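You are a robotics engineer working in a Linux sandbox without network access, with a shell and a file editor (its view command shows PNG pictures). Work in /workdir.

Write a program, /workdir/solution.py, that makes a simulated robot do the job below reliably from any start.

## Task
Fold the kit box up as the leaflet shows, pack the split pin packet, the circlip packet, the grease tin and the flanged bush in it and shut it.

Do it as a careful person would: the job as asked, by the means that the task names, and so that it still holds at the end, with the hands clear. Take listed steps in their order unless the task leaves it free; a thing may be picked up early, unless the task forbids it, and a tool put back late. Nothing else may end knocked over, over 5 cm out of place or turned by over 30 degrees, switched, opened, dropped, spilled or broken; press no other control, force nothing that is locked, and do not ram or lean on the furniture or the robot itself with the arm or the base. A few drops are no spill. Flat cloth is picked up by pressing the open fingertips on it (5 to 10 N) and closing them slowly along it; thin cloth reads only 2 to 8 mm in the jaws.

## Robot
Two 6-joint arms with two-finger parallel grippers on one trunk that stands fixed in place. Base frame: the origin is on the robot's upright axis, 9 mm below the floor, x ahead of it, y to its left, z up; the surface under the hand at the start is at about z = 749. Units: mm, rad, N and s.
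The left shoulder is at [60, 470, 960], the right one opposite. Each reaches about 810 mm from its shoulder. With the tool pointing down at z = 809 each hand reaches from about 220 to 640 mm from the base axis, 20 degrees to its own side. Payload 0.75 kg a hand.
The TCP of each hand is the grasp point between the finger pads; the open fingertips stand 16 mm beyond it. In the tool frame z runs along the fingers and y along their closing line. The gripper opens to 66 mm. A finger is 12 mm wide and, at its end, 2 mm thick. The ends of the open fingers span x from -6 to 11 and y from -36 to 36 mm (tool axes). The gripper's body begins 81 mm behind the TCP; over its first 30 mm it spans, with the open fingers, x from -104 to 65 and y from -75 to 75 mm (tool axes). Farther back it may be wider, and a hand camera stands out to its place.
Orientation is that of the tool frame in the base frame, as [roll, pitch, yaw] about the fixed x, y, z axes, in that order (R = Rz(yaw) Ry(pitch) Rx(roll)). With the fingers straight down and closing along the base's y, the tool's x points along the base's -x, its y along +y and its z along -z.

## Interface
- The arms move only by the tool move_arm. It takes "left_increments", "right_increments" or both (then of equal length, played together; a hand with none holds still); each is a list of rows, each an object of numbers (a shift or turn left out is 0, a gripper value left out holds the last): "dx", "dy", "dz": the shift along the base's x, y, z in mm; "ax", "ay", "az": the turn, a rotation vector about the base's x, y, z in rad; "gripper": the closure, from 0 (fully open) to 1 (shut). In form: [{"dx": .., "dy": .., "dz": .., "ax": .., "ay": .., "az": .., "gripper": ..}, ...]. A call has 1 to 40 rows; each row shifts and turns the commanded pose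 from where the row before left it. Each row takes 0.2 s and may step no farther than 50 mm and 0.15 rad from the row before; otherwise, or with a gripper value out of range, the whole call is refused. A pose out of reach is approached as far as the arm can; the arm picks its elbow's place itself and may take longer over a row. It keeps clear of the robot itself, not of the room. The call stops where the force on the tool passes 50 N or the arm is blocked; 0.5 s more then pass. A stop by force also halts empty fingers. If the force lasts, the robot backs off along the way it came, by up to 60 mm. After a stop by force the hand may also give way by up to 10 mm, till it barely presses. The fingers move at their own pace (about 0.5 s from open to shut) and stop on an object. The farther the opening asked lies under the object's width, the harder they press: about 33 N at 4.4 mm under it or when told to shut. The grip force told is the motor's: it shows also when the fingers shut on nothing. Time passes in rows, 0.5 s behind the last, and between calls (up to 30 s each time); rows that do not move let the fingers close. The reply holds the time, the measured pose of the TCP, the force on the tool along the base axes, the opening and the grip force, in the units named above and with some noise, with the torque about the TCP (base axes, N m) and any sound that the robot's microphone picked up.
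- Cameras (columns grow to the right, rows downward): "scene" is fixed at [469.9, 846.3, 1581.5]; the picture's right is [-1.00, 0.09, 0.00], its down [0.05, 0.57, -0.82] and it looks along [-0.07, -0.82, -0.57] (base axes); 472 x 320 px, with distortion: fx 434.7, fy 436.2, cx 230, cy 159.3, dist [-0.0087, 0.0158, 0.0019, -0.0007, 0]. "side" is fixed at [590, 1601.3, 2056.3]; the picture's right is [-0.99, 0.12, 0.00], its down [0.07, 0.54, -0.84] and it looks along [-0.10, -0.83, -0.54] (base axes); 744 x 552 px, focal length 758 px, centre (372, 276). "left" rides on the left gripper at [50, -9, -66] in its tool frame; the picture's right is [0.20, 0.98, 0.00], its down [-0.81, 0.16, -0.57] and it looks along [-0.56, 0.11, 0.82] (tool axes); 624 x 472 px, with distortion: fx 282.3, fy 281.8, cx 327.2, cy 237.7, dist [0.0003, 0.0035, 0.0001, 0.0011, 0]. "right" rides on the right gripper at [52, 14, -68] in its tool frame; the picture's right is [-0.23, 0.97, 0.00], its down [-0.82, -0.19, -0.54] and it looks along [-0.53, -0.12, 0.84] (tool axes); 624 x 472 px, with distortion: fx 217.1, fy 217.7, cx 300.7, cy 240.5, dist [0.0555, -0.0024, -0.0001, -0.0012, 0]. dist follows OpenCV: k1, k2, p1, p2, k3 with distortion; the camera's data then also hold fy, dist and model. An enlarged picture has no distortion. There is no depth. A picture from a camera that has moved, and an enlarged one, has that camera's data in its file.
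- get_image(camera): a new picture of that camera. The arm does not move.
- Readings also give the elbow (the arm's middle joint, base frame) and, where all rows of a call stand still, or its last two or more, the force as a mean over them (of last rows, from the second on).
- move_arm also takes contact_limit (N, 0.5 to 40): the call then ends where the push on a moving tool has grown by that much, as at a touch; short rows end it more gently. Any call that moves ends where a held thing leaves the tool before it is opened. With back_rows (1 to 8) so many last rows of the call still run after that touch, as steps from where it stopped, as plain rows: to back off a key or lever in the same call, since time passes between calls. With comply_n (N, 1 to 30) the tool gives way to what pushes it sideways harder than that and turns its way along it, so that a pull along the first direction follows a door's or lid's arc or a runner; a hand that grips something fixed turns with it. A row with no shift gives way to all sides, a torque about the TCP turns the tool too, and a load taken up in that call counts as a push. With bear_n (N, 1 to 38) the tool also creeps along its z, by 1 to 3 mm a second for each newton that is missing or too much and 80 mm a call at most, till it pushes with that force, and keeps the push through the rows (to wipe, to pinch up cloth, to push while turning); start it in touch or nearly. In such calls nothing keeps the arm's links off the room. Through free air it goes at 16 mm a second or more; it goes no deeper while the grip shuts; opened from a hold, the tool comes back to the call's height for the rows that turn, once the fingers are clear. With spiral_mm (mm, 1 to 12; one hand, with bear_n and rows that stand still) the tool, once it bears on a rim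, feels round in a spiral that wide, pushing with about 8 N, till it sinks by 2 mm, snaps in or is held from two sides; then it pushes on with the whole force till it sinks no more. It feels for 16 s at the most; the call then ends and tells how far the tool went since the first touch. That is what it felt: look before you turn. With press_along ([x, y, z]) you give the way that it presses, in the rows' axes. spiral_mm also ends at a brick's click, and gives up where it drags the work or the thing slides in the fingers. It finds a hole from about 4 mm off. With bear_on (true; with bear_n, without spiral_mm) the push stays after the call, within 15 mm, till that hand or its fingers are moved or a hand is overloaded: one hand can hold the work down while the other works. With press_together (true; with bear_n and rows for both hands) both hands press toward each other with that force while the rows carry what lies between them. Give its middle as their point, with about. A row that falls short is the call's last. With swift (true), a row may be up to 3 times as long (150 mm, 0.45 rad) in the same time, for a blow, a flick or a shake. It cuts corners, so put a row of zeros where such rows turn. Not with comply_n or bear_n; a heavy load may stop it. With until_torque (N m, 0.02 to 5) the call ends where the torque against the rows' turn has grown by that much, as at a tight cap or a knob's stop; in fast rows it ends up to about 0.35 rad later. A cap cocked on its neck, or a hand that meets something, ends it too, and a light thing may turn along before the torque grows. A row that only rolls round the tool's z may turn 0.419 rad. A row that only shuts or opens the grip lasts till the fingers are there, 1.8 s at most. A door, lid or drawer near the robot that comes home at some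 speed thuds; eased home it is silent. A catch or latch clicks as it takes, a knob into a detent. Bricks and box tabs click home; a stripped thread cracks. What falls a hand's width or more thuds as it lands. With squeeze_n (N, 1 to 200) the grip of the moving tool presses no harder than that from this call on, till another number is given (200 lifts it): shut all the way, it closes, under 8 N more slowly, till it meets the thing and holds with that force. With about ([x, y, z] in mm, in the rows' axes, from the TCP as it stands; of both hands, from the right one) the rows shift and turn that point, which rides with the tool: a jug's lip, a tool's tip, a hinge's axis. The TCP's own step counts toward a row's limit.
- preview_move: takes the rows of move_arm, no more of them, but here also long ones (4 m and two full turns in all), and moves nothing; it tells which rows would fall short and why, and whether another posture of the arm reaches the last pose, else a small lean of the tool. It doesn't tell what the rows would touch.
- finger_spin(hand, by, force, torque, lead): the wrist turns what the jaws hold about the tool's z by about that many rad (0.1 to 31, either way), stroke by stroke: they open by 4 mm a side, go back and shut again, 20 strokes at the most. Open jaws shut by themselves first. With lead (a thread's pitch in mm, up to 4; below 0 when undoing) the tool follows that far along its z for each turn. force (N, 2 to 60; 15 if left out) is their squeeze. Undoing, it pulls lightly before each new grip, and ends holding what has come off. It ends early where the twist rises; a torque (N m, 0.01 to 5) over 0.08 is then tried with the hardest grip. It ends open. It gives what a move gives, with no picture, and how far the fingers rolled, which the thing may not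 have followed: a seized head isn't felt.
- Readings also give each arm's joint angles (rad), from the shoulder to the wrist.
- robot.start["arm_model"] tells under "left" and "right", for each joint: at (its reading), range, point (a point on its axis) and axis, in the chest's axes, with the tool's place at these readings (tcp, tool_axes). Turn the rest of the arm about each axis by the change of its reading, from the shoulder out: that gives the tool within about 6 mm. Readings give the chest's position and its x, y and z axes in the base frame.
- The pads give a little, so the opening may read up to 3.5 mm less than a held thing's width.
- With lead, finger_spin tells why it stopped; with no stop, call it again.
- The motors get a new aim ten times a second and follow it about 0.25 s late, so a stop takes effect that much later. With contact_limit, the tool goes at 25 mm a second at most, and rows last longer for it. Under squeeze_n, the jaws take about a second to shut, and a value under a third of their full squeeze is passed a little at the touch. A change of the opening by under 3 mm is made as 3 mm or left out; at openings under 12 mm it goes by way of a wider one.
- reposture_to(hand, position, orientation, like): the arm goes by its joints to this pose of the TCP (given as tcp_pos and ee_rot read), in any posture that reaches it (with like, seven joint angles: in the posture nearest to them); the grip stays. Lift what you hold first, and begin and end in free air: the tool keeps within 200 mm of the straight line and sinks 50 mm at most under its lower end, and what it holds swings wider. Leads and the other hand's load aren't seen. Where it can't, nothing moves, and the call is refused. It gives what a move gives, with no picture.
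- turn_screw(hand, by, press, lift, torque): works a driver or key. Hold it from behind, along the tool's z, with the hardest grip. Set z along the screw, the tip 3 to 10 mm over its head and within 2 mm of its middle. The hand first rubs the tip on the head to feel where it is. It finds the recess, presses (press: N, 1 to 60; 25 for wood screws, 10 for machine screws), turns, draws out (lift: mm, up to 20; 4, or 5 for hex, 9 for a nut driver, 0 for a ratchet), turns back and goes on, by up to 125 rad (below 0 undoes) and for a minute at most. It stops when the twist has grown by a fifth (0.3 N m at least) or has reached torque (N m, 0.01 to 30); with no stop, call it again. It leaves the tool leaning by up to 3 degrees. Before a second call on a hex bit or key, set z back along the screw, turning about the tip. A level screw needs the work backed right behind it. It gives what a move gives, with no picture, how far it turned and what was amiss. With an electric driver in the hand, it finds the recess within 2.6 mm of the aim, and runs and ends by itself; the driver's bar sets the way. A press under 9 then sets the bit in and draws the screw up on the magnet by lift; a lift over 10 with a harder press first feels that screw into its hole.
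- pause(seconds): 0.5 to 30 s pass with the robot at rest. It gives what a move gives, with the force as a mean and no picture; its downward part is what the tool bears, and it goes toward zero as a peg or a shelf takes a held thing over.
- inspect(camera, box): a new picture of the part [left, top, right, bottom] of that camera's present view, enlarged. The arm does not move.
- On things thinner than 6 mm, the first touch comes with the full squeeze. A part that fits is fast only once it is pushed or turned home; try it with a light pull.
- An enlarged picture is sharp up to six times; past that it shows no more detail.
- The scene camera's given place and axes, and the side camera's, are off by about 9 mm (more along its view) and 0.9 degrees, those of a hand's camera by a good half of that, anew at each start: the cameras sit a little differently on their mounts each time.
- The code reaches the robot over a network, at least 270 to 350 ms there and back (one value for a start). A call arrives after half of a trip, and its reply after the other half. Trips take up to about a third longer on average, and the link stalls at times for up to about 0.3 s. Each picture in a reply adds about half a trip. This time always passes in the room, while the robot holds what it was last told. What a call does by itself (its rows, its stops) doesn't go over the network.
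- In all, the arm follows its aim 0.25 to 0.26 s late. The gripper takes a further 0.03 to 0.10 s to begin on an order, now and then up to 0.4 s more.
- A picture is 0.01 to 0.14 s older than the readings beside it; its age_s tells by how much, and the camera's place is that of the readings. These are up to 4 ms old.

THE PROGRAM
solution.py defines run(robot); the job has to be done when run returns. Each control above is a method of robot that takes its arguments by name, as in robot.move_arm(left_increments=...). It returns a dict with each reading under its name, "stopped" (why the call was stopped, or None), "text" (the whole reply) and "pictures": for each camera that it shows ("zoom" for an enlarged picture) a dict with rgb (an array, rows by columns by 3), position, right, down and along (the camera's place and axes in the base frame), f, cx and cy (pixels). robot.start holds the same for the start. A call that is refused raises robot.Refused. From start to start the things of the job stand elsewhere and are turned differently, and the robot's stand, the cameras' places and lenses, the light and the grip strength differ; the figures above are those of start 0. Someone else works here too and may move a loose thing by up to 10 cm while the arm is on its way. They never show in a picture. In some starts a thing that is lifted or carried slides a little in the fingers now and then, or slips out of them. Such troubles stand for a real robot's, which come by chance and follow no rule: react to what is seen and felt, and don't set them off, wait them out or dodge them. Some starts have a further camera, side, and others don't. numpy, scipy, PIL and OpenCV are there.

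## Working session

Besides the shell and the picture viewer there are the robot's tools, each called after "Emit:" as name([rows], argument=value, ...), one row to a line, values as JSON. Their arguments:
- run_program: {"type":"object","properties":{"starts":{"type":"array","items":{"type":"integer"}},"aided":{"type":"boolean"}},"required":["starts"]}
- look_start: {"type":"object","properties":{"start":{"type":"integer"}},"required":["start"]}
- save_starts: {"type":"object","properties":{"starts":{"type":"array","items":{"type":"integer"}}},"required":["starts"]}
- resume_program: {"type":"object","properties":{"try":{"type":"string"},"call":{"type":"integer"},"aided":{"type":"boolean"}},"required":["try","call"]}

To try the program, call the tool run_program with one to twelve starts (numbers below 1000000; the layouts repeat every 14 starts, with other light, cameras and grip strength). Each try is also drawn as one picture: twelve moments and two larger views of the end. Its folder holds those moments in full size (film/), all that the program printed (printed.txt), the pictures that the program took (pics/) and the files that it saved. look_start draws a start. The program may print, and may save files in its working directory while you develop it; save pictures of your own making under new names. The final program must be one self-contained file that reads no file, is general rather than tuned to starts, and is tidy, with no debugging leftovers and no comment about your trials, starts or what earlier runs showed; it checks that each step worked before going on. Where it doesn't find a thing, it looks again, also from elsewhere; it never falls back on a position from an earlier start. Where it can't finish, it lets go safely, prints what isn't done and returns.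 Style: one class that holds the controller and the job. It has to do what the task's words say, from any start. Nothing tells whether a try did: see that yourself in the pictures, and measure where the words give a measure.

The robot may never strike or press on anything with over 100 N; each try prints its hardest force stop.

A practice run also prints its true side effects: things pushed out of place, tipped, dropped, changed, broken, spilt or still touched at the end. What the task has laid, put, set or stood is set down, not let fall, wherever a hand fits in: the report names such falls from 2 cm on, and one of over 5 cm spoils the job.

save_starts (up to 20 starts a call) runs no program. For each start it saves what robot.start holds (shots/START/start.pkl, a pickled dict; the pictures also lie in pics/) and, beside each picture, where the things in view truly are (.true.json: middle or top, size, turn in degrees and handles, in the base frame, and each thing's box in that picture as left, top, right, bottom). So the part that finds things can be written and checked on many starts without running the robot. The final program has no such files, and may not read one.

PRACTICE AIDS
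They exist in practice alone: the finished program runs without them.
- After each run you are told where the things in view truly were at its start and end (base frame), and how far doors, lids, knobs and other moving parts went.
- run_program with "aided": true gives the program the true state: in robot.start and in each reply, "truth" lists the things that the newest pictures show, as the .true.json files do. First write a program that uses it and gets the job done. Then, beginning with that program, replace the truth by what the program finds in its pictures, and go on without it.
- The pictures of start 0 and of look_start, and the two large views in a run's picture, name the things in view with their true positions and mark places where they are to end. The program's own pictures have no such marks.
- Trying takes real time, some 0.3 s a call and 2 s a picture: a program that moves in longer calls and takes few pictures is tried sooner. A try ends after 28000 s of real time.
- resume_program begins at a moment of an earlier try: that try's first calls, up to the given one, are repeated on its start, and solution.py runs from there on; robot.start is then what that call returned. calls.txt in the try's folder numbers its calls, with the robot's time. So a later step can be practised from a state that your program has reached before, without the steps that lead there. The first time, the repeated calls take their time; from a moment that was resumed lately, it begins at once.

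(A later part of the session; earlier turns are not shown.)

```bash
cd /workdir; wc -l dev/*.py; cat solution.py
```

```text
   658 dev/core.py
   133 dev/dbg.py
    67 dev/flat.py
  1322 dev/job.py
    57 dev/kin.py
   220 dev/see.py
  2457 total
import sys,os;sys.path[:0]=['/workdir/dev']
from dbg import *
@guarded
def run(robot):
    s=X(Spy(robot));s.most=6;n=int(os.getcwd().split('start')[-1])
    if n%4==1: s.fixed.pop('side',0)
    s.survey(); s.anchor()
    if n in (229,245): s.fixed={}
    s.go()
```

```bash
cd /workdir; sed -n 1,460p dev/job.py
```

```text
from see import *

RIGHT, LEFT = 'right', 'left'
FRONT = ('front', 'top', 'inner')
NOTHING = np.zeros((0, 3))
HOOK = 44
LOCKED = {'front': 90, 'top': 86, 'inner': 94, ('side', 1): 89, ('side', -1): 89, ('front ear', 1): 90, ('front ear', -1): 90}
PINCHED = {'front': 90, 'top': 68, 'inner': 111, ('front ear', 1): 90, ('front ear', -1): 90}
SLOTS = (0, 32), (0, -23), (-54, 5), (54, 5)


def ray(angle):
    return np.array([np.cos(rad(angle)), 0, np.sin(rad(angle))])


def held(point, lean=0, flip=1, slant=0):
    """Fingertips at a point, closing along x, leaning toward x and slanting toward y (degrees)."""
    return pose(ry(rad(lean)) @ rx(rad(-slant)) @ np.c_[flip * EY, flip * EX, -EZ], point)


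def raised(tip, height):
    return pose(place=(0, 0, height)) @ tip


def backed(tip, way):
    return tip @ pose(place=(0, 0, -way))


def ranked(*choices):
    """All combinations of the choices, each a dict of value and cost, the cheapest first."""
    return sorted(((sum(c[v] for c, v in zip(choices, values)), values) for values in itertools.product(*choices)),
                  key=lambda entry: entry[0])


def costs(values, rate=0, best=0):
    return {value: rate * abs(value - best) if rate else 0 for value in values}


FLIPS = costs((1, -1))


class Job(See):
    things = np.zeros((0, 3))
    spare, attempt, squared = 18, 0, ()

    def crease(self, name, along=0, fold=None):
        """A frame on a crease: x runs out over the flat panel, z stands on its parent's inner face."""
        parent, point, axis, _ = PANELS[name]
        out = np.cross(EZ, axis)
        return (self.box @ self.frames({**self.fold, **(fold or {})})[parent]
                @ pose(np.c_[out, -axis, EZ], np.r_[point, CARD / 2] + along * np.abs(axis)))

    def pointing(self, hand, place, lean, swivel, roll):
        """The tool's axes when it leans toward its own shoulder, or `swivel` degrees off that way."""
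        bearing = np.arctan2(*(self.shoulder[hand] - place)[1::-1]) + rad(swivel)
        return rz(bearing) @ ry(rad(lean)) @ rz(rad(roll - swivel)) @ rx(np.pi)

    # ------------------------------------------------------------------ room

    def arm_cloud(self, hand, q=None, width=None):
        _, points, tool = self.chain(hand, (self.goal[hand] if q is None else q) + self.zero[hand])
        finger = FINGER + (self.width[hand] if width is None else width) / 2 * EY
        return np.concatenate([put(tool, np.r_[SHELL, finger, finger * [1, -1, 1]]),
                               *(spot + BALL for spot in np.linspace(points[2], points[3], 8))])

    def card_cloud(self, without=(), fold=None):
        frames = self.frames({**self.fold, **(fold or {})})
        cloud = np.concatenate([
            put(frames[name], lattice([*zip(np.min(panel[3], 0), np.max(panel[3], 0)), (1.5, 1.5)], 12))
            for name, panel in PANELS.items() if name not in without])
        return put(self.box, cloud[cloud[:, 2] > 9])

    def room(self, hand, q, width, rigid, card):
        """What an arm's posture has to spare, in about mm, and what limits it."""
        rooms = dict(limits=60 * min(*(q - LOW), *(HIGH - q)) - 2, wrist=60 * (q[4] - .15))
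        if min(rooms.values()) > -1:
            _, points, tool = self.chain(hand, q + self.zero[hand])
            finger = FINGER + width / 2 * EY
            shell = put(tool, np.concatenate([SHELL, finger, finger * [1, -1, 1]]))
            height = shell[:, 2] - self.box[2, 3]
            rooms.update(platform=np.maximum(shell[:, 0] - 185, shell[:, 2] - 845).min(),
                         bench=min(2 * (height[:len(SHELL)].min() - 3), 10 * (height.min() + 4)))
        rooms = {name: min(value, 4 * value) for name, value in rooms.items()}
        for name, cloud, margin in (('thing', rigid, 8), ('card', card, -3)):
            if len(cloud) and min(rooms.values()) > -4:
                way = unit(points[3] - points[2])
                along = np.clip((cloud - points[2]) @ way, 0, FOREARM)
                gap = norm(cloud - points[2] - along[:, None] * way, axis=1).min() - 34
                local = (cloud - tool[:3, 3]) @ tool[:3, :3]
                local = local[(np.abs(local - (-19, 0, -105)) < (115, 105, 150)).all(1)]
                if len(local):
                    outside = np.maximum(BLOCKS[:, None, :, 0] - local, local - BLOCKS[:, None, :, 1])
                    local[:, 1] = np.abs(local[:, 1]) - width / 2
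                    gap = min(gap, (norm(np.maximum(outside, 0), axis=2) + np.minimum(outside.max(2), 0)).min(),
                              (local @ FINGER_FACES[:, :3].T + FINGER_FACES[:, 3]).max(1).min())
                rooms[name] = gap - margin
        return min((value, name) for name, value in rooms.items())

    def mind_platform(self, folds):
        """The card's points on its way through these folds, which must stay clear of the robot's platform."""
        sweep = np.concatenate([self.card_cloud(fold=fold) for fold in folds])
        gap = sweep[:, 0].min() - PLATFORM[:, 0].max() + 6
        if gap < -4:
            raise RuntimeError('the card would meet the platform')
        self.spare = min(self.spare, gap)
        return sweep

    def check_grip(self, hand, low, high):
        if not self.dry and not low < self.now[hand + '_gripper_width'] < high:
            raise RuntimeError(f'the {hand} hand has no hold')

    def postures(self, hand, tips, q=None):
        for tip in tips:
            q = self.joints_for(hand, tip, q)
            yield q

    def choose(self, hand, path, options, width=OPEN, rigid=None, card=(), need=-4):
        """The option whose path has the most room for its cost; `rigid` may hold a cloud for each of its poses."""
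        rigid = self.arm_cloud(OTHER[hand]) if rigid is None else rigid
        clouds = [np.r_[self.things, cloud] for cloud in (rigid if isinstance(rigid, list) else [rigid])]
        if self.attempt:
            extras = np.random.default_rng(self.attempt).uniform(0, 2, len(options))
            options = sorted(((cost + extra, option) for (cost, option), extra in zip(options, extras)), key=lambda entry: entry[0])
        best, found = -np.inf, None
        why = {}  # dev
        for cost, option in options:
            least = (18, '')
            if least[0] - cost <= best:
                break
            for q, cloud in zip(self.postures(hand, path(*option)), itertools.cycle(clouds)):
                least = min(least, self.room(hand, q, width, cloud, card))
                if least[0] <= max(best + cost, need):
                    why[least[1]] = why.get(least[1], 0) + 1  # dev
                    break
            else:
                best, found, tightest = least[0] - cost, option, least
        if found is None:
            self.note(why)
            raise RuntimeError(f'the {hand} hand has no room')
        self.note('choose', hand[0], found, tightest[1], round(tightest[0]))
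        self.spare = min(self.spare, tightest[0])
        return found

    def reach(self, hand, tip, width, height=40):
        """Goes up, across and down to a fingertip pose, clear of everything."""
        rigid, card = np.r_[self.things, self.arm_cloud(OTHER[hand])], self.card_cloud()
        here, last = self.wanted(hand), self.joints_for(hand, tip, None)
        best, tips, rigid = -np.inf, None, np.r_[rigid, card]
        for cost, (level, detour) in ranked(costs((70, 100, 140, 190, 250), .017), costs((0, .5, 1), 4)):
            if 12 - cost <= best:
                break
            level += self.box[2, 3]
            up, over = raised(here, max(level - here[2, 3], 0)), raised(tip, max(level - tip[2, 3], height))
            a, b = self.joints_for(hand, up, self.goal[hand]), self.joints_for(hand, over, last)
            shares = np.linspace(0, 1, 13)[:, None]
            across = a + shares * (b - a) + 4 * detour * shares * (1 - shares) * (self.rest[hand] - (a + b) / 2)
            least = min(12, *(self.room(hand, q, OPEN, rigid, ())[0] for q in across))
            if least > -5 and least - cost > best:
                best, tips = least - cost, [up] + [self.tip_at(hand, q) for q in across[1:]]
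        if tips is None:
            raise RuntimeError(f'the {hand} hand has no free way')
        self.move(hand, *tips, speed=170, push=(0, 0, 0), width=(self.width[hand], width))
        self.move(hand, tip, speed=70)
        self.settle(hand)

    def away(self, hand):
        self.reach(hand, self.tip_at(hand, self.rest[hand]), self.width[hand], 0)

    def lift(self, hand, height=60):
        self.move(hand, raised(self.wanted(hand), 4), speed=20, push=(0, 0, 0), free=False)
        self.move(hand, raised(self.wanted(hand), height))

    def swept(self, hand, tips, width):
        return np.concatenate([self.arm_cloud(hand, q, width) for q in self.postures(hand, tips)])

    def stand(self, hand, spots, width, rigid=None, card=None):
        """Where the fingertips can stand on the flat card: open, they stand level; shut, not so flat that they dig in."""
        def path(spot, lean, swivel, roll):
            place = put(self.box, (*spot, CARD))
            axes = self.pointing(hand, place, lean, swivel, roll + swivel)
            tip = pose(axes, place + (5 * abs(axes[2, 0]) + 2 * abs(axes[2, 1])) * EZ)
            return [tip, raised(tip, 35), raised(tip, 70)]
        options = ranked(spots, costs((0, 15, 25, 35, 45, 55), .1), costs(range(-90, 91, 30), .02),
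                         costs((0, 180) if width else (-135, -90, -45, 0, 45, 90, 135), .01))
        options = [(cost, way) for cost, way in options if np.tan(rad(way[1])) * abs(np.sin(rad(way[3]))) < .72]
        return path(*self.choose(hand, path, options, width, rigid, self.card_cloud() if card is None else card))[0]

    def press(self, hand, tip, width, force=14):
        self.reach(hand, raised(tip, 6), width)
        self.move(hand, tip, speed=15, push=(0, 0, -force))
        self.ease(hand)

    def ease(self, hand, most=33):
        if not self.dry and self.now[hand + '_force'][2] > most + 2:
            self.move(hand, push=self.push[hand] * most / self.now[hand + '_force'][2])

    def shift(self, target):
        spots = {(x, y): norm((x, y - 40)) / 20 for x in (-40, 0, 40) for y in (0, 40, 95, 150)}
        tip = self.stand(RIGHT, spots, OPEN)
        end = target @ inv(self.box) @ tip
        self.press(RIGHT, tip, OPEN)
        way = unit(end[:3, 3] - tip[:3, 3])
        self.move(RIGHT, push=4 * way - 14 * EZ)
        self.move(RIGHT, end, speed=30)
        self.tell('dragged', RIGHT)
        self.move(RIGHT, pose(place=(self.tip(RIGHT) - end)[:3, 3] * [1, 1, 0]) @ end, speed=30, push=-14 * EZ)
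        self.lift(RIGHT)
        self.look(place=target)

    # ------------------------------------------------------------------ flat panels

    def span(self, name, foot, lean, width, flip, along, slant):
        """One fingertip stands on a panel's parent; the other lies farther out, raised by the lean."""
        low = CARD / 2 + 5 * abs(np.sin(rad(slant))) * np.cos(rad(lean)) + 2 * np.sin(rad(max(lean, 0)))
        return self.crease(name, along) @ held(np.array([foot, 0, low]) + width / 2 * ray(lean), -lean, flip, slant)

    def catch(self, name, length, foot, way):
        """Stands astride a flat panel and takes its edge off the bench; the inner finger has to bear on the card."""
        lean, squeeze = ((-2.3, 10), (-2.1, 6), (-2.8, 8), (-1.7, 13))[self.attempt % 4]
        downs = [self.span(name, foot, share * lean, length - foot, *way) for share in (1, .74, .48)]
        self.squeeze = 200
        self.reach(RIGHT, raised(downs[0], 5), OPEN)
        for down in downs:
            if self.pressing(RIGHT):
                self.move(RIGHT, raised(down, 6), speed=20, push=(0, 0, 0), free=False)
                self.move(RIGHT, width=OPEN, free=False)
            self.move(RIGHT, down, speed=10, push=-12 * EZ)
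            self.tell('down', RIGHT)
            self.move(RIGHT, width=length - foot - 2)
            self.move(RIGHT, push=-np.clip(42 - self.now['right_force'][2], 12, 24) * EZ)
            self.tell('caught', RIGHT)
            if self.dry or self.now['right_grasp_force'] > 1.5:
                break
        self.ease(RIGHT, 30)
        push, self.squeeze = 1.08 * self.push[RIGHT] - 4 * self.crease(name)[:3, 0], squeeze
        self.move(RIGHT, self.span(name, foot, 2, length - foot, *way), speed=4, push=push, width=length)
        self.tell('raised', RIGHT)
        return push

    def prise(self, name, length, alongs, top=36):
        """Raises a flat panel by its edge: one finger stands on its parent, the other draws the edge in."""
        foot = length - 58

        def path(*way):
            return [self.span(name, foot, lean, 58 + foot * lean / 90, *way) for lean in np.linspace(0, top, 6)]
        way = self.choose(RIGHT, path, ranked(FLIPS, alongs, costs(range(-20, 21, 10), .2)), card=self.card_cloud([name]))
        tips, push, raised_by = path(*way), self.catch(name, length, foot, way), 0
        for self.squeeze, part in ((self.squeeze, tips[1:3]), (min(self.squeeze, 8), tips[3:])):
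            self.move(RIGHT, *part, speed=12, push=push, width=length)
            self.tell('prised', RIGHT)
            raised_by += 11.5 * (self.dry or self.now['right_grasp_force'] > 2.5)
        back = [self.span(name, foot, lean, OPEN - 2, *way) for lean in (*np.linspace(top, 20, 4), 0)]
        self.move(RIGHT, push=-8 * EZ)
        self.move(RIGHT, tips[-1], back[0], speed=7, width=(length - foot / 2, OPEN), push=-3 * EZ)
        self.move(RIGHT, *back[1:-1], speed=30)
        self.move(RIGHT, raised(back[-2], 8), speed=20, push=(0, 0, 0))
        self.move(RIGHT, raised(back[-1], 50))
        self.look({name: raised_by})

    def bend(self, name, length, final, alongs, then=()):
        """Takes a half raised panel by its faces and turns it about its crease."""
        angle = self.fold[name]
        depth = min(17, length * np.sin(rad(angle)) - 3)

        def closing(now, flip, along, slant, lean):
            skew = rad(90 - now - lean)
            width = depth * np.tan(skew) + CARD / np.cos(skew)
            point = length * ray(now) - depth * ray(90 - lean) - (width / 2 - 1) * ray(-lean)
            return self.crease(name, along) @ held(point, lean, flip, slant), width

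        def turning(fold, flip, along, slant):
            return self.crease(name, along, fold) @ held((length - depth) * ray(fold[name]), 90 - fold[name], flip, slant)

        def path(*way):
            folds = [{name: now} for now in np.linspace(90 - way[3], final, 7)] + list(then)
            return [closing(angle, *way)[0]] + [turning(fold, *way[:3]) for fold in folds]
        way = self.choose(RIGHT, path, ranked(FLIPS, alongs, costs(range(-30, 31, 10), .2), costs((10, 5, 0), .2, 10)), 20,
                          card=self.card_cloud([key for key, panel in PANELS.items() if name in (key, panel[0])]))
        tips, widths = zip(*[closing(now, *way) for now in np.linspace(angle, 90 - way[3], 6)])
        self.squeeze = 30
        self.reach(RIGHT, tips[0], min(widths[0] + 20, OPEN))
        self.move(RIGHT, width=0, free=False)
        self.move(RIGHT, *tips[:2], speed=8, free=False)
        self.move(RIGHT, *tips[2:], speed=15, free=False)
        self.tell('pinched', RIGHT)
        self.check_grip(RIGHT, .9, 9)
        self.move(RIGHT, *path(*way)[2:8], speed=20, free=False)
        self.tell('bent', RIGHT)
        return way[:3], length - depth

    def let_back(self, name, way, radius):
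        flip, along, slant = way
        tips = [self.crease(name, along) @ held(radius * ray(now), 90 - now, flip, slant) for now in np.linspace(132, 78, 5)]
        self.wait(4)
        self.move(RIGHT, *tips, speed=25, free=False)
        self.move(RIGHT, width=30, free=False)
        self.move(RIGHT, backed(self.wanted(RIGHT), 45))
        self.look({name: 78})

    def overfold(self, name, alongs, foot, stages, seconds):
        """One finger stands on a panel's parent, the other bends the panel so far that it will spring back to square."""
        widths = [width for _, width in stages]

        def path(*way):
            return [self.span(name, foot, *stage, *way) for stage in stages]
        tips = path(*self.choose(RIGHT, path, ranked(FLIPS, alongs, costs(range(-20, 21, 10), .2)), 20, card=self.card_cloud([name])))
        self.squeeze = 200
        self.press(RIGHT, tips[0], OPEN, 16)
        self.tell('stood', RIGHT)
        self.move(RIGHT, *tips, speed=10, width=widths)
        self.wait(seconds)
        self.tell('flat', RIGHT)
        self.move(RIGHT, *tips[::-1], speed=20, width=widths[::-1], push=-8 * EZ)
        self.lift(RIGHT, 70)

    def fold_side(self, name):
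        """Stands a side up; its ears give way outward meanwhile."""
        alongs = costs((-45, -20, 0, 20, 45), .05)
        self.mind_platform([{name: 25}, {name: 138}])
        self.clear(LEFT)
        if self.fold[name] < 15:
            self.prise(name, 49.2, alongs)
        if 15 <= self.fold[name] < 67:
            self.let_back(name, *self.bend(name, 49.2, 138, alongs))
        if self.fold[name] >= 67:
            self.overfold(name, alongs, -40, ((16, OPEN), (29, 55), (35, 43), (36, 32), (35, 24), (26, 21)), 4)
            self.squared = {*self.squared, name}
            self.look({name: 88, ('front ear', name[1]): -15, ('back ear', name[1]): -15})

    # ------------------------------------------------------------------ one hand holds, one pushes

    def pressing(self, hand):
        return self.push[hand][2] < -5

    def clear(self, hand):
        if self.pressing(hand):
            self.lift(hand)
        if np.abs(self.goal[hand] - self.rest[hand]).max() > .05:
            self.away(hand)

    def pair(self, hand, path, options, width, rigid, card, partner):
        """A way for one hand, and what `partner` chooses for the other beside it."""
        spare, plans = self.spare, []
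        while len(plans) < 6 and all(plan[0] < 8 for plan in plans):
            self.spare, way = 18, None
            try:
                way = self.choose(hand, path, options, width, rigid, card)
                other = partner([self.arm_cloud(hand, q, width) for q in self.postures(hand, path(*way))])
                plans.append((self.spare, way, other))
            except RuntimeError:
                plans += [(-np.inf, None, None)] * (2 if way else 6)
            options = [option for option in options if option[1] != way]
        least, way, other = max(plans, key=lambda plan: plan[0])
        self.spare = min(spare, least)
        if way is None:
            raise RuntimeError('the hands have no room')
        return way, other

    def team_up(self, hand, path, options, width, spots, moving, folds, stance=0, later=NOTHING):
        """Chooses a way for one hand, and sets the other on the card where it is out of that way."""
        holder, card = OTHER[hand], self.card_cloud(moving)
        sweep = self.mind_platform(folds)
        if self.pressing(holder) and self.room(holder, self.goal[holder], stance, (), sweep)[0] > 0:
            with contextlib.suppress(RuntimeError):
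                return self.choose(hand, path, options, width, None, card, 5)
        way, stand = self.pair(hand, path, options, width, later, card,
                               lambda clouds: self.stand(holder, spots, stance, np.concatenate(clouds), sweep))
        self.clear(hand)
        if self.pressing(holder):
            self.lift(holder)
        self.press(holder, stand, stance, 25 if stance else 14)
        return way

    def fold_ear(self, name):
        side, start = ('side', name[1]), max(self.fold[name], self.fold[name] / 3)
        folds = [{name: angle, side: np.interp(angle, (0, 90), (min(self.fold[side] + 6, 88), 87))}
                 for angle in np.linspace(start, 138, 9)]

        def path(flip, radius, slant):
            tips = [self.crease(name, 4 * name[1], fold) @ pose(ry(-rad(fold[name]))) for fold in folds]
            up = np.sign(tips[0][2, 1])
            grip = pose(rz(up * rad(slant)) @ np.c_[flip * up * EX, flip * EZ, -up * EY], radius * EX)
            tips = [tip @ grip for tip in tips]
            return [raised(tips[0], 50)] + tips + [raised(tips[5], 50)]
        corner = self.crease(name)[:3, 3]
        spots = {(x, y): max(0, 220 - norm(put(self.box, (x, y, 0)) - corner)) / 40
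                 for x in (-80, -40, 0, 40, 80) for y in (-160, -100, -40, 30)}
        options = ranked(FLIPS, costs((40, 32), .3, 40), costs((0, 10, 20, 30), .12))
        tips = path(*self.team_up(RIGHT, path, options, 20, spots, [name, side], folds[::2]))[1:-1]
        self.squeeze = 30
        self.reach(RIGHT, tips[0], 40 - min(start, 0))
        self.move(RIGHT, width=0, free=False)
        self.check_grip(RIGHT, .9, 9)
        self.move(RIGHT, *tips[1:], speed=35, free=False)
        self.tell('ear', RIGHT)
        self.wait(4)
        self.move(RIGHT, *tips[-2:4:-1], speed=35, free=False)
        self.move(RIGHT, width=30, free=False)
        self.move(RIGHT, raised(self.wanted(RIGHT), 50))
        self.look({name: 80})

    def follow(self, tip):
        """Takes the box to have slid back or forth as far as the right hand stands off this pose."""
        self.box = self.box @ pose(place=EY * (self.box[:3, 1] @ (self.tip(RIGHT) - tip)[:3, 3]))

    def start_front(self):
        """Creases the front wall's top first: the right hand prises the edge up, the left sweeps it over."""
        points = 49.2 * EX + [(95, 0, 50), (59, 0, 9), (40, 0, 7), (31, 0, 20), (22, 0, 33), 41 * ray(64), 42 * ray(74)]

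        def sweep(along, lean, slant, twist):
            return [self.crease('front', along) @ pose(rz(rad(twist)), point) @ held(-15 * ray(-lean), lean, 1, slant) for point in points]

        def hold(*way):
            return [self.span('top', -6, lean, width, *way) for lean, width in ((0, 60), (10, 59.4), (19, 58.8), (21, OPEN), (36, OPEN))]

        def partner(clouds):
            options = ranked(costs((-85, -60), .05, -85), costs((30, 40, 45, 50, 55), .2, 40), costs(range(-40, 21, 10), .1),
                             costs(range(-45, 16, 15), .1))
            return self.choose(LEFT, sweep, options, 30, [np.concatenate(clouds[::2]), *[np.r_[clouds[2], clouds[4]]] * 2, *clouds[4:] * 4], card)
        card = self.card_cloud(FRONT)
        self.mind_platform([{'top': 25, 'inner': 10}])
        options = ranked(FLIPS, costs((0, 25), .08, 25), costs(range(-10, 21, 10), .15))
        right, left = self.pair(RIGHT, hold, options, OPEN, NOTHING, card, partner)
        self.clear(RIGHT)
        if self.pressing(LEFT):
            self.lift(LEFT)
        self.reach(LEFT, sweep(*left)[0], 30, 0)
        if self.fold['top'] > 15:
            self.press(RIGHT, hold(*right)[4], OPEN, 16)
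            self.move(LEFT, sweep(*left)[1], speed=40, free=False)
        else:
            push = self.catch('top', 54.1, -6, right)
            self.squeeze = min(self.squeeze, 11)
            self.move(RIGHT, *hold(*right)[1:3], speed=15, push=push, width=54)
            self.tell('prised', RIGHT)
            if not self.dry and self.now['right_grasp_force'] < 2.5 and self.fold['top'] + self.fold['inner'] < 10:
                raise RuntimeError('the edge did not come up')
            self.follow(hold(*right)[2])
            self.move(LEFT, *sweep(*left)[1:3], speed=40, free=False)
            self.tell('under', LEFT, RIGHT)
            self.move(RIGHT, push=push / 2)
            self.move(RIGHT, *hold(*right)[2:4], speed=7, width=(57, OPEN), push=push / 2 * EZ)
            self.move(RIGHT, hold(*right)[4], speed=30)
        self.move(RIGHT, push=-19 * EZ - self.box[:3, 1])
        self.ease(RIGHT, 28)
        self.tell('leaned', LEFT, RIGHT)
        self.follow(hold(*right)[4])
        tips = sweep(*left)
        self.move(LEFT, tips[2], speed=40, free=False)
        self.move(LEFT, *tips[3:], speed=20, push=[6 * self.crease('front')[:3, :3] @ ray(a) for a in (105, 120, 132, 142)])
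        self.tell('top', LEFT, RIGHT)
        self.move(LEFT, *tips[-2:2:-1], raised(tips[1], 12), tips[0], speed=40, push=(0, 0, 0), free=False)
        self.move(RIGHT, push=-3 * EZ)
        self.move(RIGHT, hold(*right)[3], speed=30)
        self.lift(RIGHT)
        self.look({'top': 33, 'inner': 2})

    def push_front(self):
        """The left hand's lower fingertip raises the front wall against the sides and bears on it; the right hand holds the floor."""
        front, top, inner = (self.fold[name] for name in FRONT)
```

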